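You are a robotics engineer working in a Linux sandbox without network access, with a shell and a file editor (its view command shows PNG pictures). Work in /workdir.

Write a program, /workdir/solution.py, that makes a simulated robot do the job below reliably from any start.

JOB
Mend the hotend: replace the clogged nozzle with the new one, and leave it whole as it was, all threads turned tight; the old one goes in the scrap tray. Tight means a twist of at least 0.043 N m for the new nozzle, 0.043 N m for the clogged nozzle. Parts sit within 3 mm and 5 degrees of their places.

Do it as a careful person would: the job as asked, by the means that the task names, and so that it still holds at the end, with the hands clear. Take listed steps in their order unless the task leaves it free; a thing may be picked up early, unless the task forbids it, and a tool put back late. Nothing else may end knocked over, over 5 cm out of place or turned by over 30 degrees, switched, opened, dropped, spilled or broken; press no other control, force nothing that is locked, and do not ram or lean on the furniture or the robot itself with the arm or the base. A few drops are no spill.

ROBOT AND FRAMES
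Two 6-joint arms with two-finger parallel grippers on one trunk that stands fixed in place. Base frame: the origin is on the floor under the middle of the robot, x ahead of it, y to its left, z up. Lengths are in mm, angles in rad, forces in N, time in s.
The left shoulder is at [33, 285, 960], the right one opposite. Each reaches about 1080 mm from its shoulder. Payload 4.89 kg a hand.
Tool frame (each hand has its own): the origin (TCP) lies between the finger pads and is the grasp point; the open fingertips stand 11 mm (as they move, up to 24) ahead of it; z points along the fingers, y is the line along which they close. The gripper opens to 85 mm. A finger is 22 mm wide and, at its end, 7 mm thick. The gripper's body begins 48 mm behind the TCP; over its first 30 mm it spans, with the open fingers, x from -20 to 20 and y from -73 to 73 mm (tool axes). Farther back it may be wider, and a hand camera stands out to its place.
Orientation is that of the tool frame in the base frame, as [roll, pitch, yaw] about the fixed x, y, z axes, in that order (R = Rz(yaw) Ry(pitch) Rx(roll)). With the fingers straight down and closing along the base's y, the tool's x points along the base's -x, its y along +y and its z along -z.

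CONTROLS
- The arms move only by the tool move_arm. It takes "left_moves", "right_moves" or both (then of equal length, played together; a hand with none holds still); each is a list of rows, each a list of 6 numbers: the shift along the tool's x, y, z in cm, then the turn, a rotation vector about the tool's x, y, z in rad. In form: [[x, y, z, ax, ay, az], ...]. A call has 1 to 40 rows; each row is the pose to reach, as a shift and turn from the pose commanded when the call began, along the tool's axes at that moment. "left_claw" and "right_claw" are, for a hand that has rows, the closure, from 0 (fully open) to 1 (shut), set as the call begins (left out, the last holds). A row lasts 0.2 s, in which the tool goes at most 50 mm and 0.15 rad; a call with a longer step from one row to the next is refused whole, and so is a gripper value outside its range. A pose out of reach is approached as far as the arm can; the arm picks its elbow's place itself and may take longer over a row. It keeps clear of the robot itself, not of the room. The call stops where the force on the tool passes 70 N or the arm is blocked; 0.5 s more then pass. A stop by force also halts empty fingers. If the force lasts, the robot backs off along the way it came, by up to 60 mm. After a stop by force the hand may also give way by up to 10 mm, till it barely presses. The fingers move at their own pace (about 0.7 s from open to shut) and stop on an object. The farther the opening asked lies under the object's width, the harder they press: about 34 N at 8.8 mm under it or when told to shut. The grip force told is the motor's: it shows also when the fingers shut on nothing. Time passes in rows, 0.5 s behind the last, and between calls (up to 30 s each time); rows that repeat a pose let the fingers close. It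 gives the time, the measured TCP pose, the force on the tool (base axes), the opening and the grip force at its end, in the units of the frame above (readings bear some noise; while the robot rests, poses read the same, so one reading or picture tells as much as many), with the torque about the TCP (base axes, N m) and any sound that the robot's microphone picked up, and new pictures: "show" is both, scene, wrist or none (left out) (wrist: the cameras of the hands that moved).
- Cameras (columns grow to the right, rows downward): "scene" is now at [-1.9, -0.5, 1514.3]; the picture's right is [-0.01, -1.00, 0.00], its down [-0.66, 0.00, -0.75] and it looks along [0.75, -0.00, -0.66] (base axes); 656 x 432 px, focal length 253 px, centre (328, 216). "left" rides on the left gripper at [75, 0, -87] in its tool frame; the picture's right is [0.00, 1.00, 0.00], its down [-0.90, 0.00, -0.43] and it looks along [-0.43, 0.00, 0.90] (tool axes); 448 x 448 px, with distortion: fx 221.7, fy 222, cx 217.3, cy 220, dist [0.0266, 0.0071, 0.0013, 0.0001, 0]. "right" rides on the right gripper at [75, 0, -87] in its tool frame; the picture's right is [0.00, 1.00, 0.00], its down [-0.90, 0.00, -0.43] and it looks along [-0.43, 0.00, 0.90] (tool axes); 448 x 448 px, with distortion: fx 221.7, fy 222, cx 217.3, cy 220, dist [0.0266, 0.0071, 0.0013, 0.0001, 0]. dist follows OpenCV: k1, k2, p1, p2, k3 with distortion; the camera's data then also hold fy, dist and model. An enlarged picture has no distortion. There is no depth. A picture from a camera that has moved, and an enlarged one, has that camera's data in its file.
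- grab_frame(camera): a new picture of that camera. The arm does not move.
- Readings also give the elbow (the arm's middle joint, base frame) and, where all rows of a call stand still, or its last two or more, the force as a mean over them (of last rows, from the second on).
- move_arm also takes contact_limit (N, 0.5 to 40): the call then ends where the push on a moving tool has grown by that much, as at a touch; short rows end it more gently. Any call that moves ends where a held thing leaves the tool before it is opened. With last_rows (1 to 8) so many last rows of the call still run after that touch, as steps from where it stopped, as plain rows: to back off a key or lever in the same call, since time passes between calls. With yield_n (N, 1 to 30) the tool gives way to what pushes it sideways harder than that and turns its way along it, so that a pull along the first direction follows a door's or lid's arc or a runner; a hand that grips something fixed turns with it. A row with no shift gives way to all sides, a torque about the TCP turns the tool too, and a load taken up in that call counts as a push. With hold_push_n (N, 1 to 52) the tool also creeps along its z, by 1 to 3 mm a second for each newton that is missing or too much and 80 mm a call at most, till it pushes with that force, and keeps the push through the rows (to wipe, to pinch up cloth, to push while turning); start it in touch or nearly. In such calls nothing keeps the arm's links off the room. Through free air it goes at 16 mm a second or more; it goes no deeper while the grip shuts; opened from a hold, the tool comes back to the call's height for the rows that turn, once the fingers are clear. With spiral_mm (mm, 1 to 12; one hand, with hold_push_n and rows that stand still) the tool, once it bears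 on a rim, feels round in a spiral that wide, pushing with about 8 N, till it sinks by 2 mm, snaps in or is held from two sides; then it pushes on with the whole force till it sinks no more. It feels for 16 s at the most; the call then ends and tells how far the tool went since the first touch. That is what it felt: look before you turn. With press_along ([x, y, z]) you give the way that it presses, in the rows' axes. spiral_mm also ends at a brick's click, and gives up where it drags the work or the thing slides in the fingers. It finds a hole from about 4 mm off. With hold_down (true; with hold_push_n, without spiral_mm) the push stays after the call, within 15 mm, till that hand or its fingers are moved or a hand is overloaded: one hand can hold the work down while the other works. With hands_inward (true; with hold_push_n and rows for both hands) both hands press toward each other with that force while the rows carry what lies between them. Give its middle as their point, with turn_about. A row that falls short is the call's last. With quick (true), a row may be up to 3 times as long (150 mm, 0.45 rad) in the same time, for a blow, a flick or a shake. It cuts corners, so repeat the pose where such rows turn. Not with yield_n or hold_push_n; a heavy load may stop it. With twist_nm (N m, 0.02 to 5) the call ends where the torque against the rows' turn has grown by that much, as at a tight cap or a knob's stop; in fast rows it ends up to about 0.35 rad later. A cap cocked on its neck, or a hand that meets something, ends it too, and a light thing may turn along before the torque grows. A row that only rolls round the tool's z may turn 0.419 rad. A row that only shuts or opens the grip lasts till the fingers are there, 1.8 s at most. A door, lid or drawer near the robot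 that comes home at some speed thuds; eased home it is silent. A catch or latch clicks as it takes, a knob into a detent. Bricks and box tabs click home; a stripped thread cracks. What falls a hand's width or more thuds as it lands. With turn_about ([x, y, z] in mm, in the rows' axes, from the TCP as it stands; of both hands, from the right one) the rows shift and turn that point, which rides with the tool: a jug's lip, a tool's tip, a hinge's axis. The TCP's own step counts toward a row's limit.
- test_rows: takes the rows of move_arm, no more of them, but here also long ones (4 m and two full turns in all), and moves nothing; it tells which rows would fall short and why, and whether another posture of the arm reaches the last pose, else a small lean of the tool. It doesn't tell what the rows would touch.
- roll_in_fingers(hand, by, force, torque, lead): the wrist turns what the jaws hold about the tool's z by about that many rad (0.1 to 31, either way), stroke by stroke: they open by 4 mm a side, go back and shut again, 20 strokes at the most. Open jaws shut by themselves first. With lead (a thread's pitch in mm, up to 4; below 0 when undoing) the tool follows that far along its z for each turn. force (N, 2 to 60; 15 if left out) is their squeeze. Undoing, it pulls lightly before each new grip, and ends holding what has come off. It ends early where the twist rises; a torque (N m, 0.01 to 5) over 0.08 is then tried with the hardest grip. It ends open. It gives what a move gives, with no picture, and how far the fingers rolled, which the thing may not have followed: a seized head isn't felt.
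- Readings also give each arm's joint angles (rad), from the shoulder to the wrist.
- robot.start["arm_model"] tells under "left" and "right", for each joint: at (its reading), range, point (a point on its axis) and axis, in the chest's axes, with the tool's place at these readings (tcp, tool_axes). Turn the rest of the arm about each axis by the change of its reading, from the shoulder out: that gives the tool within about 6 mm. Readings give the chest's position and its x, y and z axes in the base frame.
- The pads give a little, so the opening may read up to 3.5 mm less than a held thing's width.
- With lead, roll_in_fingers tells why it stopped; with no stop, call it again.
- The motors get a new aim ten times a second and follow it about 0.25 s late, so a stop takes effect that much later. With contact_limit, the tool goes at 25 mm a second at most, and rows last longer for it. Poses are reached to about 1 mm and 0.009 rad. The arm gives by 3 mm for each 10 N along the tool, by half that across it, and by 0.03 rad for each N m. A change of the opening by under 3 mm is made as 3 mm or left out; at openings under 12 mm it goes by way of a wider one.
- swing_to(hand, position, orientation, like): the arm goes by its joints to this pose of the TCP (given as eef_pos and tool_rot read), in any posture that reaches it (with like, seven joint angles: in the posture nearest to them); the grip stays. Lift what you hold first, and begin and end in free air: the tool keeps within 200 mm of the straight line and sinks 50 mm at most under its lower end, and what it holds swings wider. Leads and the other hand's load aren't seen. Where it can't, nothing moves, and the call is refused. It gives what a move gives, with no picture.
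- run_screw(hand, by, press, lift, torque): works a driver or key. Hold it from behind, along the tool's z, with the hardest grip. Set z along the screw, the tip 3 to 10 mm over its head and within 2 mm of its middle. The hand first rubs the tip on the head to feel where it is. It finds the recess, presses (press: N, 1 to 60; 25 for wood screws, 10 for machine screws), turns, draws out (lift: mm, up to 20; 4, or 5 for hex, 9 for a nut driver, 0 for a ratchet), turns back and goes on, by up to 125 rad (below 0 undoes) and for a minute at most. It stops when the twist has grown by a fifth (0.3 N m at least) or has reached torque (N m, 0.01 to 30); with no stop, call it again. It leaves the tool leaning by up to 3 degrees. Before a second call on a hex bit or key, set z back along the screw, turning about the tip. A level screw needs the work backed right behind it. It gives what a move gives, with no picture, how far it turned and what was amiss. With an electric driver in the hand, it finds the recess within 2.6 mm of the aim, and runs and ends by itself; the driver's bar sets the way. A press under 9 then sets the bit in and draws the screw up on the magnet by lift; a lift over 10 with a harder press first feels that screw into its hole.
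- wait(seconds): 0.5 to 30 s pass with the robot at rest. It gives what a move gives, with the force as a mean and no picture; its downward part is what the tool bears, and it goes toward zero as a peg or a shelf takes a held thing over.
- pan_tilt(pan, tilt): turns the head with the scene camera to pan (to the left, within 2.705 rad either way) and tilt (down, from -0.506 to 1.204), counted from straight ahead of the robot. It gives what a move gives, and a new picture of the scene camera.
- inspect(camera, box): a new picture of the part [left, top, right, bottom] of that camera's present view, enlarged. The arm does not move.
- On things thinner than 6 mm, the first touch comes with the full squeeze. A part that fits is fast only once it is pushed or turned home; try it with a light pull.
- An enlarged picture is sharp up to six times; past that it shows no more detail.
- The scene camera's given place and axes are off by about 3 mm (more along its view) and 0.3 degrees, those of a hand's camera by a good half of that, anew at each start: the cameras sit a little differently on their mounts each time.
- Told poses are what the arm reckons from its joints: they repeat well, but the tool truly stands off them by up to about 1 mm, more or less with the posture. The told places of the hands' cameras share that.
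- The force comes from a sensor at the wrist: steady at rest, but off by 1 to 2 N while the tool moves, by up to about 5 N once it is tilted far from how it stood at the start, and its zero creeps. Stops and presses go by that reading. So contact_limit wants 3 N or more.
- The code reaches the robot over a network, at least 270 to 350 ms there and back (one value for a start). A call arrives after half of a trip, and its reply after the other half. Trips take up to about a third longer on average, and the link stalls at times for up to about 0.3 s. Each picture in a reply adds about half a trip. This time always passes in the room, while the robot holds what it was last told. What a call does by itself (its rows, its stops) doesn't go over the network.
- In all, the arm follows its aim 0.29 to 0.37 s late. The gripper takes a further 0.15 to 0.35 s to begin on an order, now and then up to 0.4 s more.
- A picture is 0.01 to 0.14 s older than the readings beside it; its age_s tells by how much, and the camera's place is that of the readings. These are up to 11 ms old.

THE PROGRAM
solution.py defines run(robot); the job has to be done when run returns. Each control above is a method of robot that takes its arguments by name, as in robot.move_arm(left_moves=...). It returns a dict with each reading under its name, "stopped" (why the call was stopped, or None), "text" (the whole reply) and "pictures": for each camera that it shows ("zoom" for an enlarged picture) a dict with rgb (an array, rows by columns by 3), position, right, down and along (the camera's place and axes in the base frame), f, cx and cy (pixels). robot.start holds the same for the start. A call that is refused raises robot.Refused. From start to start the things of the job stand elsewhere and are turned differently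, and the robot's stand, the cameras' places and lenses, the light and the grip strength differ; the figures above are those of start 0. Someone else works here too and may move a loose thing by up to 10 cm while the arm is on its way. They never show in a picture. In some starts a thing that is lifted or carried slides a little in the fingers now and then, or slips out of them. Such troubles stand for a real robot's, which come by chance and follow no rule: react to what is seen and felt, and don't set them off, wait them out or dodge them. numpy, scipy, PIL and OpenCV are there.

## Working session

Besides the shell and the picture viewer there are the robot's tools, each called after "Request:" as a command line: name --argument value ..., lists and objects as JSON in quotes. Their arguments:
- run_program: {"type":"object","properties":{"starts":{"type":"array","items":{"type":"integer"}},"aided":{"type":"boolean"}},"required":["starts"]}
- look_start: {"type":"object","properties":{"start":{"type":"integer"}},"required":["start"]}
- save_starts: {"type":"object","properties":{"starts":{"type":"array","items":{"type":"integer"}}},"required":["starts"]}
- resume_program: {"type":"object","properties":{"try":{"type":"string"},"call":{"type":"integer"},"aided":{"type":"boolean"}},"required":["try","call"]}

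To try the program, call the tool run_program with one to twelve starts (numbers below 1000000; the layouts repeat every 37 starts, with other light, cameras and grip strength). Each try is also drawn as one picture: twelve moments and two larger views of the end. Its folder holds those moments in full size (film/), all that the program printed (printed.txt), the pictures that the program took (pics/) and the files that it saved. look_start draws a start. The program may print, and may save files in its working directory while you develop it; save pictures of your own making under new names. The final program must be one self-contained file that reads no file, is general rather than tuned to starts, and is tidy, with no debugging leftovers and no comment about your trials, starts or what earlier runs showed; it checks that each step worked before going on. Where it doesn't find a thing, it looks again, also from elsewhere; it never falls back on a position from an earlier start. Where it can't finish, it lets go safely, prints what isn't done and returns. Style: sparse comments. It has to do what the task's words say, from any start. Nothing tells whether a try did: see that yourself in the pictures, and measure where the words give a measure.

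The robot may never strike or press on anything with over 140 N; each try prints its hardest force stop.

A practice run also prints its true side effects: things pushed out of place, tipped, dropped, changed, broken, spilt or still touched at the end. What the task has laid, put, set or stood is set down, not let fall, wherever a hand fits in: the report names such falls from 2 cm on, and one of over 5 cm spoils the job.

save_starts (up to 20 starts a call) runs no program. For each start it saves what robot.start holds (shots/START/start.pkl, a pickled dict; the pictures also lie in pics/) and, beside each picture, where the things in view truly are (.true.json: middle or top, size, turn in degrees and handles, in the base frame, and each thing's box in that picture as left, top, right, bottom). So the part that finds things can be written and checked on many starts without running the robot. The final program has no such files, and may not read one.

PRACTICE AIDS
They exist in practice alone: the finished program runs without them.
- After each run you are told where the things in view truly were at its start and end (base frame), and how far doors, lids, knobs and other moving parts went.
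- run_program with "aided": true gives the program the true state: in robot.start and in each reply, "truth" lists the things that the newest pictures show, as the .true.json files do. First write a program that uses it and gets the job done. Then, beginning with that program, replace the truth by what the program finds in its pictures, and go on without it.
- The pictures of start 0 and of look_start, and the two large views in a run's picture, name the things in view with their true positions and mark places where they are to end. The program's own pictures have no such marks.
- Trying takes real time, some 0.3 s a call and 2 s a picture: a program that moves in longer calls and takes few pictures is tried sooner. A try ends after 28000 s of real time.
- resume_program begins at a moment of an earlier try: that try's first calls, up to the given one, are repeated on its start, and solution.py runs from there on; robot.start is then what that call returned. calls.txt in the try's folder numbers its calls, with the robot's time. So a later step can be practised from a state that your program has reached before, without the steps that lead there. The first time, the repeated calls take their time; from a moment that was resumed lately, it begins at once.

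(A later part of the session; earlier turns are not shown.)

Request:
run_program --starts '[297,308,309,310,311,312,313,314,315,316,317,318]'

```text
start 297: the program ran to its end; ended at 680 s after 150 calls; force stops 0; side effects: none; picture: runs/032_start297/film.png
truly, at the start (base frame, mm): new nozzle middle [1006.0, 69.0, 746.0], turned 155.0 degrees; silicone sock middle [823.0, -152.0, 811.0], turned -90.0 degrees; scrap top [953.0, -292.0, 744.0], turned -114.0 degrees; bearing pack middle [783.0, -402.0, 748.0], turned -6.0 degrees; brown mailer left inner wall middle [784.0, -500.0, 741.0], turned to 0.0 degrees (shut 90.0, open 0.0); brown mailer left front ear middle [704.0, -574.0, 741.0], turned to -0.0 degrees (shut 90.0, open 0.0); brown mailer left wall top middle [784.0, -532.0, 741.0], turned to 0.0 degrees (shut 90.0, open 0.0); brown mailer left outer wall middle [784.0, -564.0, 741.0], turned to -0.0 degrees (shut 90.0, open 0.0)
truly, at the end (base frame, mm): new nozzle middle [823.0, -152.0, 807.0], turned -163.0 degrees; silicone sock middle [823.0, -152.0, 811.0], turned -90.0 degrees; clogged nozzle middle [941.0, -300.0, 751.0], turned 120.0 degrees; scrap top [953.0, -292.0, 744.0], turned -114.0 degrees; brown mailer left front ear middle [704.0, -574.0, 741.0], turned to -0.0 degrees (shut 90.0, open 0.0); brown mailer front wall middle [703.0, -682.0, 741.0], turned to 0.0 degrees (shut 90.0, open 0.0); brown mailer left outer wall middle [784.0, -564.0, 741.0], turned to -0.0 degrees (shut 90.0, open 0.0); brown mailer left wall top middle [784.0, -532.0, 741.0], turned to 0.0 degrees (shut 90.0, open 0.0); brown mailer left inner wall middle [784.0, -500.0, 741.0], turned to 0.0 degrees (shut 90.0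, open 0.0); brown mailer right front ear middle [704.0, -790.0, 741.0], turned to -0.0 degrees (shut 90.0, open 0.0); brown mailer middle [784.0, -682.0, 741.0], turned -90.0 degrees; bearing pack middle [783.0, -402.0, 748.0], turned -6.0 degrees
truly, parts that move: brown mailer left inner wall turns from 90 (shut) to 0 (open) degrees: 0 at the start, 0 to 0 on the way, 0 at the end; brown mailer left front ear turns from 90 (shut) to 0 (open) degrees: -0 at the start, -0 to -0 on the way, -0 at the end; brown mailer left wall top turns from 90 (shut) to 0 (open) degrees: 0 at the start, 0 to 0 on the way, 0 at the end; brown mailer left outer wall turns from 90 (shut) to 0 (open) degrees: -0 at the start, -0 to -0 on the way, -0 at the end; brown mailer front wall turns from 90 (shut) to 0 (open) degrees: 0 at the start, 0 to 0 on the way, 0 at the end; brown mailer right front ear turns from 90 (shut) to 0 (open) degrees: -0 at the start, -0 to -0 on the way, -0 at the end; brown mailer left back ear turns from 90 (shut) to 0 (open) degrees: 0 at the start, 0 to 0 on the way, 0 at the end; brown mailer left lid wing turns from 90 (shut) to 0 (open) degrees: 0 at the start, 0 to 0 on the way, 0 at the end
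fit_new: the right arm stopped: stopped in row 10 (right hand): the arm was blocked; the commanded pose is now the measured one
fit_new: the right arm stopped: stopped in row 10 (right hand): the arm was blocked (forearm on something outside); the commanded pose is now the measured one
The hotend is mended.

start 308: the program ran to its end; ended at 487 s after 105 calls; force stops 0; side effects: none; picture: runs/032_start308/film.png
truly, at the start (base frame, mm): new nozzle middle [636.0, -180.0, 746.0], turned 122.0 degrees; silicone sock middle [773.0, -202.0, 811.0], turned -90.0 degrees; scrap top [850.0, -300.0, 744.0], turned -65.0 degrees; bearing pack middle [733.0, -452.0, 748.0], turned -6.0 degrees; brown mailer left inner wall middle [734.0, -550.0, 741.0], turned to 0.0 degrees (shut 90.0, open 0.0); brown mailer left front ear middle [654.0, -624.0, 741.0], turned to -0.0 degrees (shut 90.0, open 0.0); brown mailer left wall top middle [734.0, -582.0, 741.0], turned to 0.0 degrees (shut 90.0, open 0.0); brown mailer left outer wall middle [734.0, -614.0, 741.0], turned to -0.0 degrees (shut 90.0, open 0.0); brown mailer left back ear middle [814.0, -624.0, 741.0], turned to 0.0 degrees (shut 90.0, open 0.0); brown mailer front wall middle [653.0, -732.0, 741.0], turned to 0.0 degrees (shut 90.0, open 0.0); brown mailer middle [734.0, -732.0, 741.0], turned -90.0 degrees; scrap tray middle [850.0, -300.0, 751.0], turned -65.0 degrees; brown mailer left lid wing middle [896.0, -634.0, 741.0], turned to 0.0 degrees (shut 90.0, open 0.0); brown mailer back wall middle [816.0, -732.0, 741.0], turned to -0.0 degrees (shut 90.0, open 0.0)
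truly, at the end (base frame, mm): new nozzle middle [773.0, -202.0, 807.0], turned -157.0 degrees; silicone sock middle [773.0, -202.0, 811.0], turned -90.0 degrees; scrap top [850.0, -300.0, 744.0], turned -65.0 degrees; brown mailer left front ear middle [654.0, -624.0, 741.0], turned to -0.0 degrees (shut 90.0, open 0.0); brown mailer front wall middle [653.0, -732.0, 741.0], turned to 0.0 degrees (shut 90.0, open 0.0); brown mailer left wall top middle [734.0, -582.0, 741.0], turned to 0.0 degrees (shut 90.0, open 0.0); brown mailer left inner wall middle [734.0, -550.0, 741.0], turned to 0.0 degrees (shut 90.0, open 0.0); brown mailer left outer wall middle [734.0, -614.0, 741.0], turned to -0.0 degrees (shut 90.0, open 0.0); bearing pack middle [733.0, -452.0, 748.0], turned -6.0 degrees; brown mailer middle [734.0, -732.0, 741.0], turned -90.0 degrees; brown mailer right front ear middle [654.0, -840.0, 741.0], turned to -0.0 degrees (shut 90.0, open 0.0); brown mailer left back ear middle [814.0, -624.0, 741.0], turned to 0.0 degrees (shut 90.0, open 0.0)
truly, parts that move: brown mailer left inner wall turns from 90 (shut) to 0 (open) degrees: 0 at the start, 0 to 0 on the way, 0 at the end; brown mailer left front ear turns from 90 (shut) to 0 (open) degrees: -0 at the start, -0 to -0 on the way, -0 at the end; brown mailer left wall top turns from 90 (shut) to 0 (open) degrees: 0 at the start, 0 to 0 on the way, 0 at the end; brown mailer left outer wall turns from 90 (shut) to 0 (open) degrees: -0 at the start, -0 to -0 on the way, -0 at the end; brown mailer left back ear turns from 90 (shut) to 0 (open) degrees: 0 at the start, 0 to 0 on the way, 0 at the end; brown mailer front wall turns from 90 (shut) to 0 (open) degrees: 0 at the start, 0 to 0 on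 the way, 0 at the end; brown mailer left lid wing turns from 90 (shut) to 0 (open) degrees: 0 at the start, 0 to 0 on the way, 0 at the end; brown mailer back wall turns from 90 (shut) to 0 (open) degrees: -0 at the start, -0 to -0 on the way, -0 at the end
The hotend is mended.

start 309: the program ran to its end; ended at 565 s after 121 calls; force stops 0; side effects: none; picture: runs/032_start309/film.png
truly, at the start (base frame, mm): new nozzle middle [786.0, -46.0, 747.0], turned -136.0 degrees; silicone sock middle [823.0, -52.0, 811.0], turned -90.0 degrees; scrap top [937.0, 81.0, 744.0], turned 156.0 degrees; bearing pack middle [783.0, -302.0, 748.0], turned -6.0 degrees; scrap tray middle [937.0, 81.0, 751.0], turned 156.0 degrees; brown mailer left front ear middle [704.0, -474.0, 741.0], turned to -0.0 degrees (shut 90.0, open 0.0); brown mailer left inner wall middle [784.0, -400.0, 741.0], turned to 0.0 degrees (shut 90.0, open 0.0); brown mailer left wall top middle [784.0, -432.0, 741.0], turned to 0.0 degrees (shut 90.0, open 0.0)
truly, at the end (base frame, mm): new nozzle middle [823.0, -52.0, 807.0], turned -107.0 degrees; silicone sock middle [823.0, -52.0, 811.0], turned -90.0 degrees; scrap top [937.0, 81.0, 744.0], turned 156.0 degrees; brown mailer front wall middle [703.0, -582.0, 741.0], turned to 0.0 degrees (shut 90.0, open 0.0); brown mailer left front ear middle [704.0, -474.0, 741.0], turned to -0.0 degrees (shut 90.0, open 0.0); brown mailer right front ear middle [704.0, -690.0, 741.0], turned to -0.0 degrees (shut 90.0, open 0.0); brown mailer middle [784.0, -582.0, 741.0], turned -90.0 degrees; brown mailer left outer wall middle [784.0, -464.0, 741.0], turned to -0.0 degrees (shut 90.0, open 0.0); brown mailer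 right outer wall middle [784.0, -700.0, 741.0], turned to -0.0 degrees (shut 90.0, open 0.0); brown mailer left wall top middle [784.0, -432.0, 741.0], turned to 0.0 degrees (shut 90.0, open 0.0); brown mailer right wall top middle [784.0, -732.0, 741.0], turned to 0.0 degrees (shut 90.0, open 0.0); brown mailer left inner wall middle [784.0, -400.0, 741.0], turned to 0.0 degrees (shut 90.0, open 0.0)
truly, parts that move: brown mailer left front ear turns from 90 (shut) to 0 (open) degrees: -0 at the start, -0 to -0 on the way, -0 at the end; brown mailer left inner wall turns from 90 (shut) to 0 (open) degrees: 0 at the start, 0 to 0 on the way, 0 at the end; brown mailer left wall top turns from 90 (shut) to 0 (open) degrees: 0 at the start, 0 to 0 on the way, 0 at the end; brown mailer front wall turns from 90 (shut) to 0 (open) degrees: 0 at the start, 0 to 0 on the way, 0 at the end; brown mailer right front ear turns from 90 (shut) to 0 (open) degrees: -0 at the start, -0 to -0 on the way, -0 at the end; brown mailer left outer wall turns from 90 (shut) to 0 (open) degrees: -0 at the start, -0 to -0 on the way, -0 at the end; brown mailer right outer wall turns from 90 (shut) to 0 (open) degrees: -0 at the start, -0 to -0 on the way, -0 at the end; brown mailer right wall top turns from 90 (shut) to 0 (open) degrees: 0 at the start, 0 to 0 on the way, 0 at the end
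The hotend is mended.

start 310: the program ran to its end; ended at 499 s after 101 calls; force stops 0; side effects: none; picture: runs/032_start310/film.png
truly, at the start (base frame, mm): silicone sock middle [823.0, -152.0, 811.0], turned -90.0 degrees; scrap top [942.0, -341.0, 744.0], turned -93.0 degrees; brown mailer left front ear middle [704.0, -574.0, 741.0], turned to -0.0 degrees (shut 90.0, open 0.0); bearing pack middle [783.0, -402.0, 748.0], turned -6.0 degrees; brown mailer left inner wall middle [784.0, -500.0, 741.0], turned to 0.0 degrees (shut 90.0, open 0.0); brown mailer left wall top middle [784.0, -532.0, 741.0], turned to 0.0 degrees (shut 90.0, open 0.0); brown mailer left outer wall middle [784.0, -564.0, 741.0], turned to -0.0 degrees (shut 90.0, open 0.0); brown mailer front wall middle [703.0, -682.0, 741.0], turned to 0.0 degrees (shut 90.0, open 0.0); brown mailer middle [784.0, -682.0, 741.0], turned -90.0 degrees; brown mailer left back ear middle [864.0, -574.0, 741.0], turned to 0.0 degrees (shut 90.0, open 0.0)
truly, at the end (base frame, mm): new nozzle middle [823.0, -152.0, 807.0], turned -142.0 degrees; silicone sock middle [823.0, -152.0, 811.0], turned -90.0 degrees; clogged nozzle middle [937.0, -346.0, 751.0], turned 111.0 degrees; scrap top [942.0, -341.0, 744.0], turned -93.0 degrees; brown mailer left front ear middle [704.0, -574.0, 741.0], turned to -0.0 degrees (shut 90.0, open 0.0); brown mailer front wall middle [703.0, -682.0, 741.0], turned to 0.0 degrees (shut 90.0, open 0.0); brown mailer left outer wall middle [784.0, -564.0, 741.0], turned to -0.0 degrees (shut 90.0, open 0.0); brown mailer left wall top middle [784.0, -532.0, 741.0], turned to 0.0 degrees (shut 90.0, open 0.0); brown mailer left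 inner wall middle [784.0, -500.0, 741.0], turned to 0.0 degrees (shut 90.0, open 0.0); brown mailer right front ear middle [704.0, -790.0, 741.0], turned to -0.0 degrees (shut 90.0, open 0.0); brown mailer middle [784.0, -682.0, 741.0], turned -90.0 degrees; bearing pack middle [783.0, -402.0, 748.0], turned -6.0 degrees
truly, parts that move: brown mailer left front ear turns from 90 (shut) to 0 (open) degrees: -0 at the start, -0 to -0 on the way, -0 at the end; brown mailer left inner wall turns from 90 (shut) to 0 (open) degrees: 0 at the start, 0 to 0 on the way, 0 at the end; brown mailer left wall top turns from 90 (shut) to 0 (open) degrees: 0 at the start, 0 to 0 on the way, 0 at the end; brown mailer left outer wall turns from 90 (shut) to 0 (open) degrees: -0 at the start, -0 to -0 on the way, -0 at the end; brown mailer front wall turns from 90 (shut) to 0 (open) degrees: 0 at the start, 0 to 0 on the way, 0 at the end; brown mailer left back ear turns from 90 (shut) to 0 (open) degrees: 0 at the start, 0 to 0 on the way, 0 at the end; brown mailer right front ear turns from 90 (shut) to 0 (open) degrees: -0 at the start, -0 to -0 on the way, -0 at the end; brown mailer left lid wing turns from 90 (shut) to 0 (open) degrees: 0 at the start, 0 to 0 on the way, 0 at the end
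The hotend is mended.

start 311: the program ran to its end; ended at 534 s after 117 calls; force stops 0; side effects: none; picture: runs/032_start311/film.png
truly, at the start (base frame, mm): silicone sock middle [823.0, -152.0, 811.0], turned -90.0 degrees; scrap top [888.0, -360.0, 744.0], turned -77.0 degrees; bearing pack middle [783.0, -402.0, 748.0], turned -6.0 degrees; brown mailer left front ear middle [704.0, -574.0, 741.0], turned to -0.0 degrees (shut 90.0, open 0.0); brown mailer left inner wall middle [784.0, -500.0, 741.0], turned to 0.0 degrees (shut 90.0, open 0.0); brown mailer left wall top middle [784.0, -532.0, 741.0], turned to 0.0 degrees (shut 90.0, open 0.0); brown mailer left outer wall middle [784.0, -564.0, 741.0], turned to -0.0 degrees (shut 90.0, open 0.0)
truly, at the end (base frame, mm): new nozzle middle [823.0, -152.0, 807.0], turned -140.0 degrees; silicone sock middle [823.0, -152.0, 811.0], turned -90.0 degrees; clogged nozzle middle [883.0, -365.0, 751.0], turned 112.0 degrees; scrap top [888.0, -360.0, 744.0], turned -77.0 degrees; brown mailer left front ear middle [704.0, -574.0, 741.0], turned to -0.0 degrees (shut 90.0, open 0.0); brown mailer front wall middle [703.0, -682.0, 741.0], turned to 0.0 degrees (shut 90.0, open 0.0); brown mailer left outer wall middle [784.0, -564.0, 741.0], turned to -0.0 degrees (shut 90.0, open 0.0); brown mailer left wall top middle [784.0, -532.0, 741.0], turned to 0.0 degrees (shut 90.0, open 0.0); brown mailer left inner wall middle [784.0, -500.0, 741.0], turned to 0.0 degrees (shut 90.0, open 0.0); brown mailer right front ear middle [704.0, -790.0, 741.0], turned to -0.0 degrees (shut 90.0, open 0.0); brown mailer middle [784.0, -682.0, 741.0], turned -90.0 degrees; bearing pack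 middle [783.0, -402.0, 748.0], turned -6.0 degrees
truly, parts that move: brown mailer left front ear turns from 90 (shut) to 0 (open) degrees: -0 at the start, -0 to -0 on the way, -0 at the end; brown mailer left inner wall turns from 90 (shut) to 0 (open) degrees: 0 at the start, 0 to 0 on the way, 0 at the end; brown mailer left wall top turns from 90 (shut) to 0 (open) degrees: 0 at the start, 0 to 0 on the way, 0 at the end; brown mailer left outer wall turns from 90 (shut) to 0 (open) degrees: -0 at the start, -0 to -0 on the way, -0 at the end; brown mailer front wall turns from 90 (shut) to 0 (open) degrees: 0 at the start, 0 to 0 on the way, 0 at the end; brown mailer right front ear turns from 90 (shut) to 0 (open) degrees: -0 at the start, -0 to -0 on the way, -0 at the end; brown mailer left back ear turns from 90 (shut) to 0 (open) degrees: 0 at the start, 0 to 0 on the way, 0 at the end; brown mailer left lid wing turns from 90 (shut) to 0 (open) degrees: 0 at the start, 0 to 0 on the way, 0 at the end
The hotend is mended.

start 312: the program ran to its end; ended at 534 s after 117 calls; force stops 0; side effects: none; picture: runs/032_start312/film.png
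truly, at the start (base frame, mm): new nozzle middle [929.0, 8.0, 746.0], turned -146.0 degrees; silicone sock middle [823.0, -52.0, 811.0], turned -90.0 degrees; scrap top [865.0, -179.0, 744.0], turned -75.0 degrees; bearing pack middle [783.0, -302.0, 748.0], turned -6.0 degrees; brown mailer left front ear middle [704.0, -474.0, 741.0], turned to -0.0 degrees (shut 90.0, open 0.0); brown mailer left inner wall middle [784.0, -400.0, 741.0], turned to 0.0 degrees (shut 90.0, open 0.0); brown mailer left wall top middle [784.0, -432.0, 741.0], turned to 0.0 degrees (shut 90.0, open 0.0); brown mailer left outer wall middle [784.0, -464.0, 741.0], turned to -0.0 degrees (shut 90.0, open 0.0); scrap tray middle [865.0, -179.0, 751.0], turned -75.0 degrees; brown mailer front wall middle [703.0, -582.0, 741.0], turned to 0.0 degrees (shut 90.0, open 0.0); brown mailer left back ear middle [864.0, -474.0, 741.0], turned to 0.0 degrees (shut 90.0, open 0.0)
truly, at the end (base frame, mm): new nozzle middle [823.0, -52.0, 807.0], turned -88.0 degrees; silicone sock middle [823.0, -52.0, 811.0], turned -90.0 degrees; scrap top [865.0, -179.0, 744.0], turned -75.0 degrees; brown mailer front wall middle [703.0, -582.0, 741.0], turned to 0.0 degrees (shut 90.0, open 0.0); brown mailer left front ear middle [704.0, -474.0, 741.0], turned to -0.0 degrees (shut 90.0, open 0.0); brown mailer right front ear middle [704.0, -690.0, 741.0], turned to -0.0 degrees (shut 90.0, open 0.0); brown mailer middle [784.0, -582.0, 741.0], turned -90.0 degrees; brown mailer left outer wall middle [784.0, -464.0, 741.0], turned to -0.0 degrees (shut 90.0, open 0.0); brown mailer right outer wall middle [784.0, -700.0, 741.0], turned to -0.0 degrees (shut 90.0, open 0.0); brown mailer left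 wall top middle [784.0, -432.0, 741.0], turned to 0.0 degrees (shut 90.0, open 0.0); brown mailer right wall top middle [784.0, -732.0, 741.0], turned to 0.0 degrees (shut 90.0, open 0.0); brown mailer left inner wall middle [784.0, -400.0, 741.0], turned to 0.0 degrees (shut 90.0, open 0.0)
truly, parts that move: brown mailer left front ear turns from 90 (shut) to 0 (open) degrees: -0 at the start, -0 to -0 on the way, -0 at the end; brown mailer left inner wall turns from 90 (shut) to 0 (open) degrees: 0 at the start, 0 to 0 on the way, 0 at the end; brown mailer left wall top turns from 90 (shut) to 0 (open) degrees: 0 at the start, 0 to 0 on the way, 0 at the end; brown mailer left outer wall turns from 90 (shut) to 0 (open) degrees: -0 at the start, -0 to -0 on the way, -0 at the end; brown mailer front wall turns from 90 (shut) to 0 (open) degrees: 0 at the start, 0 to 0 on the way, 0 at the end; brown mailer left back ear turns from 90 (shut) to 0 (open) degrees: 0 at the start, 0 to 0 on the way, 0 at the end; brown mailer right front ear turns from 90 (shut) to 0 (open) degrees: -0 at the start, -0 to -0 on the way, -0 at the end; brown mailer right outer wall turns from 90 (shut) to 0 (open) degrees: -0 at the start, -0 to -0 on the way, -0 at the end
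The hotend is mended.

start 313: the program ran to its end; ended at 518 s after 110 calls; force stops 0; side effects: none; picture: runs/032_start313/film.png
truly, at the start (base frame, mm): new nozzle middle [701.0, 158.0, 746.0], turned 113.0 degrees; silicone sock middle [773.0, -52.0, 811.0], turned -90.0 degrees; scrap top [897.0, 26.0, 744.0], turned 99.0 degrees; bearing pack middle [733.0, -302.0, 748.0], turned -6.0 degrees; brown mailer left inner wall middle [734.0, -400.0, 741.0], turned to 0.0 degrees (shut 90.0, open 0.0); brown mailer left wall top middle [734.0, -432.0, 741.0], turned to 0.0 degrees (shut 90.0, open 0.0); brown mailer left front ear middle [654.0, -474.0, 741.0], turned to -0.0 degrees (shut 90.0, open 0.0); brown mailer left outer wall middle [734.0, -464.0, 741.0], turned to -0.0 degrees (shut 90.0, open 0.0); brown mailer left back ear middle [814.0, -474.0, 741.0], turned to 0.0 degrees (shut 90.0, open 0.0); brown mailer front wall middle [653.0, -582.0, 741.0], turned to 0.0 degrees (shut 90.0, open 0.0); brown mailer middle [734.0, -582.0, 741.0], turned -90.0 degrees
truly, at the end (base frame, mm): new nozzle middle [773.0, -52.0, 807.0], turned 92.0 degrees; silicone sock middle [773.0, -52.0, 811.0], turned -90.0 degrees; scrap top [897.0, 27.0, 744.0], turned 99.0 degrees; brown mailer front wall middle [653.0, -582.0, 741.0], turned to 0.0 degrees (shut 90.0, open 0.0); brown mailer left front ear middle [654.0, -474.0, 741.0], turned to -0.0 degrees (shut 90.0, open 0.0); brown mailer right front ear middle [654.0, -690.0, 741.0], turned to -0.0 degrees (shut 90.0, open 0.0); brown mailer middle [734.0, -582.0, 741.0], turned -90.0 degrees; brown mailer left outer wall middle [734.0, -464.0, 741.0], turned to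 -0.0 degrees (shut 90.0, open 0.0); brown mailer right outer wall middle [734.0, -700.0, 741.0], turned to -0.0 degrees (shut 90.0, open 0.0); brown mailer left wall top middle [734.0, -432.0, 741.0], turned to 0.0 degrees (shut 90.0, open 0.0); brown mailer right wall top middle [734.0, -732.0, 741.0], turned to 0.0 degrees (shut 90.0, open 0.0); brown mailer left inner wall middle [734.0, -400.0, 741.0], turned to 0.0 degrees (shut 90.0, open 0.0); brown mailer right inner wall middle [734.0, -764.0, 741.0], turned to 0.0 degrees (shut 90.0, open 0.0); brown mailer back wall middle [816.0, -582.0, 741.0], turned to -0.0 degrees (shut 90.0, open 0.0); brown mailer left back ear middle [814.0, -474.0, 741.0], turned to 0.0 degrees (shut 90.0, open 0.0)
truly, parts that move: brown mailer left inner wall turns from 90 (shut) to 0 (open) degrees: 0 at the start, 0 to 0 on the way, 0 at the end; brown mailer left wall top turns from 90 (shut) to 0 (open) degrees: 0 at the start, 0 to 0 on the way, 0 at the end; brown mailer left front ear turns from 90 (shut) to 0 (open) degrees: -0 at the start, -0 to -0 on the way, -0 at the end; brown mailer left outer wall turns from 90 (shut) to 0 (open) degrees: -0 at the start, -0 to -0 on the way, -0 at the end; brown mailer left back ear turns from 90 (shut) to 0 (open) degrees: 0 at the start, 0 to 0 on the way, 0 at the end; brown mailer front wall turns from 90 (shut) to 0 (open) degrees: 0 at the start, 0 to 0 on the way, 0 at the end; brown mailer right front ear turns from 90 (shut) to 0 (open) degrees: -0 at the start, -0 to -0 on the way, -0 at the end; brown mailer right outer wall turns from 90 (shut) to 0 (open) degrees: -0 at the start, -0 to -0 on the way, -0 at the end
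The hotend is mended.

start 314: the program ran to its end; ended at 529 s after 120 calls; force stops 0; side effects: none; picture: runs/032_start314/film.png
truly, at the start (base frame, mm): new nozzle middle [877.0, 9.0, 746.0], turned -95.0 degrees; silicone sock middle [823.0, -152.0, 811.0], turned -90.0 degrees; scrap top [908.0, -330.0, 744.0], turned -77.0 degrees; bearing pack middle [783.0, -402.0, 748.0], turned -6.0 degrees; brown mailer left front ear middle [704.0, -574.0, 741.0], turned to -0.0 degrees (shut 90.0, open 0.0); brown mailer left inner wall middle [784.0, -500.0, 741.0], turned to 0.0 degrees (shut 90.0, open 0.0); brown mailer left wall top middle [784.0, -532.0, 741.0], turned to 0.0 degrees (shut 90.0, open 0.0); brown mailer left outer wall middle [784.0, -564.0, 741.0], turned to -0.0 degrees (shut 90.0, open 0.0); brown mailer front wall middle [703.0, -682.0, 741.0], turned to 0.0 degrees (shut 90.0, open 0.0)
truly, at the end (base frame, mm): new nozzle middle [823.0, -152.0, 807.0], turned 151.0 degrees; silicone sock middle [823.0, -152.0, 811.0], turned -89.0 degrees; clogged nozzle middle [903.0, -332.0, 751.0], turned 115.0 degrees; scrap top [908.0, -330.0, 744.0], turned -77.0 degrees; brown mailer left front ear middle [704.0, -574.0, 741.0], turned to -0.0 degrees (shut 90.0, open 0.0); brown mailer front wall middle [703.0, -682.0, 741.0], turned to 0.0 degrees (shut 90.0, open 0.0); brown mailer left outer wall middle [784.0, -564.0, 741.0], turned to -0.0 degrees (shut 90.0, open 0.0); brown mailer left wall top middle [784.0, -532.0, 741.0], turned to 0.0 degrees (shut 90.0, open 0.0); brown mailer left inner wall middle [784.0, -500.0, 741.0], turned to 0.0 degrees (shut 90.0, open 0.0); brown mailer right front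 ear middle [704.0, -790.0, 741.0], turned to -0.0 degrees (shut 90.0, open 0.0); brown mailer middle [784.0, -682.0, 741.0], turned -90.0 degrees; bearing pack middle [783.0, -402.0, 748.0], turned -6.0 degrees
truly, parts that move: brown mailer left front ear turns from 90 (shut) to 0 (open) degrees: -0 at the start, -0 to -0 on the way, -0 at the end; brown mailer left inner wall turns from 90 (shut) to 0 (open) degrees: 0 at the start, 0 to 0 on the way, 0 at the end; brown mailer left wall top turns from 90 (shut) to 0 (open) degrees: 0 at the start, 0 to 0 on the way, 0 at the end; brown mailer left outer wall turns from 90 (shut) to 0 (open) degrees: -0 at the start, -0 to -0 on the way, -0 at the end; brown mailer front wall turns from 90 (shut) to 0 (open) degrees: 0 at the start, 0 to 0 on the way, 0 at the end; brown mailer right front ear turns from 90 (shut) to 0 (open) degrees: -0 at the start, -0 to -0 on the way, -0 at the end; brown mailer left back ear turns from 90 (shut) to 0 (open) degrees: 0 at the start, 0 to 0 on the way, 0 at the end; brown mailer left lid wing turns from 90 (shut) to 0 (open) degrees: 0 at the start, 0 to 0 on the way, 0 at the end
The hotend is mended.

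start 315: the program ran to its end; ended at 550 s after 126 calls; force stops 0; side effects: none; picture: runs/032_start315/film.png
truly, at the start (base frame, mm): new nozzle middle [840.0, 36.0, 746.0], turned -156.0 degrees; silicone sock middle [773.0, -152.0, 811.0], turned -90.0 degrees; scrap top [839.0, -300.0, 744.0], turned -108.0 degrees; bearing pack middle [733.0, -402.0, 748.0], turned -6.0 degrees; brown mailer left front ear middle [654.0, -574.0, 741.0], turned to -0.0 degrees (shut 90.0, open 0.0); brown mailer left inner wall middle [734.0, -500.0, 741.0], turned to 0.0 degrees (shut 90.0, open 0.0); brown mailer left wall top middle [734.0, -532.0, 741.0], turned to 0.0 degrees (shut 90.0, open 0.0); brown mailer left outer wall middle [734.0, -564.0, 741.0], turned to -0.0 degrees (shut 90.0, open 0.0); scrap tray middle [839.0, -300.0, 751.0], turned -108.0 degrees; brown mailer front wall middle [653.0, -682.0, 741.0], turned to 0.0 degrees (shut 90.0, open 0.0); brown mailer left back ear middle [814.0, -574.0, 741.0], turned to 0.0 degrees (shut 90.0, open 0.0); brown mailer middle [734.0, -682.0, 741.0], turned -90.0 degrees
truly, at the end (base frame, mm): new nozzle middle [773.0, -152.0, 807.0], turned -138.0 degrees; silicone sock middle [773.0, -152.0, 811.0], turned -90.0 degrees; scrap top [839.0, -300.0, 744.0], turned -108.0 degrees; brown mailer left front ear middle [654.0, -574.0, 741.0], turned to -0.0 degrees (shut 90.0, open 0.0); brown mailer front wall middle [653.0, -682.0, 741.0], turned to 0.0 degrees (shut 90.0, open 0.0); brown mailer left outer wall middle [734.0, -564.0, 741.0], turned to -0.0 degrees (shut 90.0, open 0.0); brown mailer left wall top middle [734.0, -532.0, 741.0], turned to 0.0 degrees (shut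 90.0, open 0.0); brown mailer left inner wall middle [734.0, -500.0, 741.0], turned to 0.0 degrees (shut 90.0, open 0.0); brown mailer middle [734.0, -682.0, 741.0], turned -90.0 degrees; brown mailer right front ear middle [654.0, -790.0, 741.0], turned to -0.0 degrees (shut 90.0, open 0.0); bearing pack middle [733.0, -402.0, 748.0], turned -6.0 degrees; brown mailer left back ear middle [814.0, -574.0, 741.0], turned to 0.0 degrees (shut 90.0, open 0.0); brown mailer right outer wall middle [734.0, -800.0, 741.0], turned to -0.0 degrees (shut 90.0, open 0.0); brown mailer back wall middle [816.0, -682.0, 741.0], turned to -0.0 degrees (shut 90.0, open 0.0)
truly, parts that move: brown mailer left front ear turns from 90 (shut) to 0 (open) degrees: -0 at the start, -0 to -0 on the way, -0 at the end; brown mailer left inner wall turns from 90 (shut) to 0 (open) degrees: 0 at the start, 0 to 0 on the way, 0 at the end; brown mailer left wall top turns from 90 (shut) to 0 (open) degrees: 0 at the start, 0 to 0 on the way, 0 at the end; brown mailer left outer wall turns from 90 (shut) to 0 (open) degrees: -0 at the start, -0 to -0 on the way, -0 at the end; brown mailer front wall turns from 90 (shut) to 0 (open) degrees: 0 at the start, 0 to 0 on the way, 0 at the end; brown mailer left back ear turns from 90 (shut) to 0 (open) degrees: 0 at the start, 0 to 0 on the way, 0 at the end; brown mailer right front ear turns from 90 (shut) to 0 (open) degrees: -0 at the start, -0 to -0 on the way, -0 at the end; brown mailer right outer wall turns from 90 (shut) to 0 (open) degrees: -0 at the start, -0 to -0 on the way, -0 at the end
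The hotend is mended.

start 316: the program ran to its end; ended at 544 s after 118 calls; force stops 0; side effects: none; picture: runs/032_start316/film.png
truly, at the start (base frame, mm): new nozzle middle [701.0, -39.0, 746.0], turned -80.0 degrees; silicone sock middle [773.0, -102.0, 811.0], turned -90.0 degrees; clogged nozzle middle [773.0, -102.0, 807.0], turned -90.0 degrees; scrap top [784.0, -224.0, 744.0], turned -87.0 degrees; bearing pack middle [733.0, -352.0, 748.0], turned -6.0 degrees; brown mailer left inner wall middle [734.0, -450.0, 741.0], turned to 0.0 degrees (shut 90.0, open 0.0); brown mailer left wall top middle [734.0, -482.0, 741.0], turned to 0.0 degrees (shut 90.0, open 0.0); brown mailer left front ear middle [654.0, -524.0, 741.0], turned to -0.0 degrees (shut 90.0, open 0.0); brown mailer left outer wall middle [734.0, -514.0, 741.0], turned to -0.0 degrees (shut 90.0, open 0.0); brown mailer left back ear middle [814.0, -524.0, 741.0], turned to 0.0 degrees (shut 90.0, open 0.0); scrap tray middle [784.0, -224.0, 751.0], turned -87.0 degrees; brown mailer front wall middle [653.0, -632.0, 741.0], turned to 0.0 degrees (shut 90.0, open 0.0); brown mailer middle [734.0, -632.0, 741.0], turned -90.0 degrees; brown mailer left lid wing middle [896.0, -534.0, 741.0], turned to 0.0 degrees (shut 90.0, open 0.0); brown mailer back wall middle [816.0, -632.0, 741.0], turned to -0.0 degrees (shut 90.0, open 0.0)
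truly, at the end (base frame, mm): new nozzle middle [773.0, -102.0, 807.0], turned 159.0 degrees; silicone sock middle [773.0, -102.0, 811.0], turned -90.0 degrees; clogged nozzle middle [771.0, -232.0, 751.0], turned 127.0 degrees; scrap top [784.0, -224.0, 744.0], turned -87.0 degrees; brown mailer left front ear middle [654.0, -524.0, 741.0], turned to -0.0 degrees (shut 90.0, open 0.0); brown mailer front wall middle [653.0, -632.0, 741.0], turned to 0.0 degrees (shut 90.0, open 0.0); brown mailer right front ear middle [654.0, -740.0, 741.0], turned to -0.0 degrees (shut 90.0, open 0.0); brown mailer left outer wall middle [734.0, -514.0, 741.0], turned to -0.0 degrees (shut 90.0, open 0.0); brown mailer middle [734.0, -632.0, 741.0], turned -90.0 degrees; brown mailer left wall top middle [734.0, -482.0, 741.0], turned to 0.0 degrees (shut 90.0, open 0.0); brown mailer left inner wall middle [734.0, -450.0, 741.0], turned to 0.0 degrees (shut 90.0, open 0.0); brown mailer right outer wall middle [734.0, -750.0, 741.0], turned to -0.0 degrees (shut 90.0, open 0.0); bearing pack middle [733.0, -352.0, 748.0], turned -6.0 degrees; brown mailer right wall top middle [734.0, -782.0, 741.0], turned to 0.0 degrees (shut 90.0, open 0.0); brown mailer left back ear middle [814.0, -524.0, 741.0], turned to 0.0 degrees (shut 90.0, open 0.0); brown mailer back wall middle [816.0, -632.0, 741.0], turned to -0.0 degrees (shut 90.0, open 0.0)
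truly, parts that move: brown mailer left inner wall turns from 90 (shut) to 0 (open) degrees: 0 at the start, 0 to 0 on the way, 0 at the end; brown mailer left wall top turns from 90 (shut) to 0 (open) degrees: 0 at the start, 0 to 0 on the way, 0 at the end; brown mailer left front ear turns from 90 (shut) to 0 (open) degrees: -0 at the start, -0 to -0 on the way, -0 at the end; brown mailer left outer wall turns from 90 (shut) to 0 (open) degrees: -0 at the start, -0 to -0 on the way, -0 at the end; brown mailer left back ear turns from 90 (shut) to 0 (open) degrees: 0 at the start, 0 to 0 on the way, 0 at the end; brown mailer front wall turns from 90 (shut) to 0 (open) degrees: 0 at the start, 0 to 0 on the way, 0 at the end; brown mailer left lid wing turns from 90 (shut) to 0 (open) degrees: 0 at the start, 0 to 0 on the way, 0 at the end; brown mailer back wall turns from 90 (shut) to 0 (open) degrees: -0 at the start, -0 to -0 on the way, -0 at the end
The hotend is mended.

start 317: the program ran to its end; ended at 567 s after 123 calls; force stops 0; side effects: none; picture: runs/032_start317/film.png
truly, at the start (base frame, mm): silicone sock middle [823.0, -102.0, 811.0], turned -90.0 degrees; scrap top [924.0, 44.0, 744.0], turned 158.0 degrees; brown mailer left front ear middle [704.0, -524.0, 741.0], turned to -0.0 degrees (shut 90.0, open 0.0); bearing pack middle [783.0, -352.0, 748.0], turned -6.0 degrees; brown mailer left inner wall middle [784.0, -450.0, 741.0], turned to 0.0 degrees (shut 90.0, open 0.0); brown mailer left wall top middle [784.0, -482.0, 741.0], turned to 0.0 degrees (shut 90.0, open 0.0); brown mailer left outer wall middle [784.0, -514.0, 741.0], turned to -0.0 degrees (shut 90.0, open 0.0); brown mailer front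 wall middle [703.0, -632.0, 741.0], turned to 0.0 degrees (shut 90.0, open 0.0); brown mailer left back ear middle [864.0, -524.0, 741.0], turned to 0.0 degrees (shut 90.0, open 0.0); brown mailer middle [784.0, -632.0, 741.0], turned -90.0 degrees; brown mailer back wall middle [866.0, -632.0, 741.0], turned to -0.0 degrees (shut 90.0, open 0.0)
truly, at the end (base frame, mm): new nozzle middle [823.0, -102.0, 807.0], turned 179.0 degrees; silicone sock middle [823.0, -102.0, 811.0], turned -90.0 degrees; scrap top [924.0, 44.0, 744.0], turned 158.0 degrees; brown mailer left front ear middle [704.0, -524.0, 741.0], turned to -0.0 degrees (shut 90.0, open 0.0); brown mailer front wall middle [703.0, -632.0, 741.0], turned to 0.0 degrees (shut 90.0, open 0.0); brown mailer right front ear middle [704.0, -740.0, 741.0], turned to -0.0 degrees (shut 90.0, open 0.0); brown mailer left outer wall middle [784.0, -514.0, 741.0], turned to -0.0 degrees (shut 90.0, open 0.0); brown mailer middle [784.0, -632.0, 741.0], turned -90.0 degrees; brown mailer left wall top middle [784.0, -482.0, 741.0], turned to 0.0 degrees (shut 90.0, open 0.0); brown mailer left inner wall middle [784.0, -450.0, 741.0], turned to 0.0 degrees (shut 90.0, open 0.0)
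truly, parts that move: brown mailer left front ear turns from 90 (shut) to 0 (open) degrees: -0 at the start, -0 to -0 on the way, -0 at the end; brown mailer left inner wall turns from 90 (shut) to 0 (open) degrees: 0 at the start, 0 to 0 on the way, 0 at the end; brown mailer left wall top turns from 90 (shut) to 0 (open) degrees: 0 at the start, 0 to 0 on the way, 0 at the end; brown mailer left outer wall turns from 90 (shut) to 0 (open) degrees: -0 at the start, -0 to -0 on the way, -0 at the end; brown mailer front wall turns from 90 (shut) to 0 (open) degrees: 0 at the start, 0 to 0 on the way, 0 at the end; brown mailer left back ear turns from 90 (shut) to 0 (open) degrees: 0 at the start, 0 to 0 on the way, 0 at the end; brown mailer back wall turns from 90 (shut) to 0 (open) degrees: -0 at the start, -0 to -0 on the way, -0 at the end; brown mailer right front ear turns from 90 (shut) to 0 (open) degrees: -0 at the start, -0 to -0 on the way, -0 at the end
The hotend is mended.

start 318: the program ran to its end; ended at 533 s after 112 calls; force stops 0; side effects: none; picture: runs/032_start318/film.png
truly, at the start (base frame, mm): new nozzle middle [737.0, -126.0, 746.0], turned -9.0 degrees; silicone sock middle [823.0, -152.0, 811.0], turned -90.0 degrees; scrap top [902.0, -237.0, 744.0], turned 60.0 degrees; bearing pack middle [783.0, -402.0, 748.0], turned -6.0 degrees; brown mailer left front ear middle [704.0, -574.0, 741.0], turned to -0.0 degrees (shut 90.0, open 0.0); brown mailer left inner wall middle [784.0, -500.0, 741.0], turned to 0.0 degrees (shut 90.0, open 0.0); brown mailer left outer wall middle [784.0, -564.0, 741.0], turned to -0.0 degrees (shut 90.0, open 0.0); scrap tray middle [902.0, -237.0, 751.0], turned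 60.0 degrees; brown mailer front wall middle [703.0, -682.0, 741.0], turned to 0.0 degrees (shut 90.0, open 0.0)
truly, at the end (base frame, mm): new nozzle middle [823.0, -152.0, 807.0], turned -152.0 degrees; silicone sock middle [823.0, -152.0, 811.0], turned -90.0 degrees; scrap top [902.0, -237.0, 744.0], turned 60.0 degrees; brown mailer left front ear middle [704.0, -574.0, 741.0], turned to -0.0 degrees (shut 90.0, open 0.0); brown mailer front wall middle [703.0, -682.0, 741.0], turned to 0.0 degrees (shut 90.0, open 0.0); brown mailer left outer wall middle [784.0, -564.0, 741.0], turned to -0.0 degrees (shut 90.0, open 0.0); brown mailer left wall top middle [784.0, -532.0, 741.0], turned to 0.0 degrees (shut 90.0, open 0.0); brown mailer left inner wall middle [784.0, -500.0, 741.0], turned to 0.0 degrees (shut 90.0, open 0.0); brown mailer right front ear middle [704.0, -790.0, 741.0], turned to -0.0 degrees (shut 90.0, open 0.0); brown mailer middle [784.0, -682.0, 741.0], turned -90.0 degrees; bearing pack middle [783.0, -402.0, 748.0], turned -6.0 degrees
truly, parts that move: brown mailer left front ear turns from 90 (shut) to 0 (open) degrees: -0 at the start, -0 to -0 on the way, -0 at the end; brown mailer left inner wall turns from 90 (shut) to 0 (open) degrees: 0 at the start, 0 to 0 on the way, 0 at the end; brown mailer left outer wall turns from 90 (shut) to 0 (open) degrees: -0 at the start, -0 to -0 on the way, -0 at the end; brown mailer front wall turns from 90 (shut) to 0 (open) degrees: 0 at the start, 0 to 0 on the way, 0 at the end; brown mailer right front ear turns from 90 (shut) to 0 (open) degrees: -0 at the start, -0 to -0 on the way, -0 at the end; brown mailer left wall top turns from 90 (shut) to 0 (open) degrees: 0 at the start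, 0 to 0 on the way, 0 at the end; brown mailer left back ear turns from 90 (shut) to 0 (open) degrees: 0 at the start, 0 to 0 on the way, 0 at the end; brown mailer left lid wing turns from 90 (shut) to 0 (open) degrees: 0 at the start, 0 to 0 on the way, 0 at the end
fit_new: the new nozzle is not home and tight
The hotend is mended.
```

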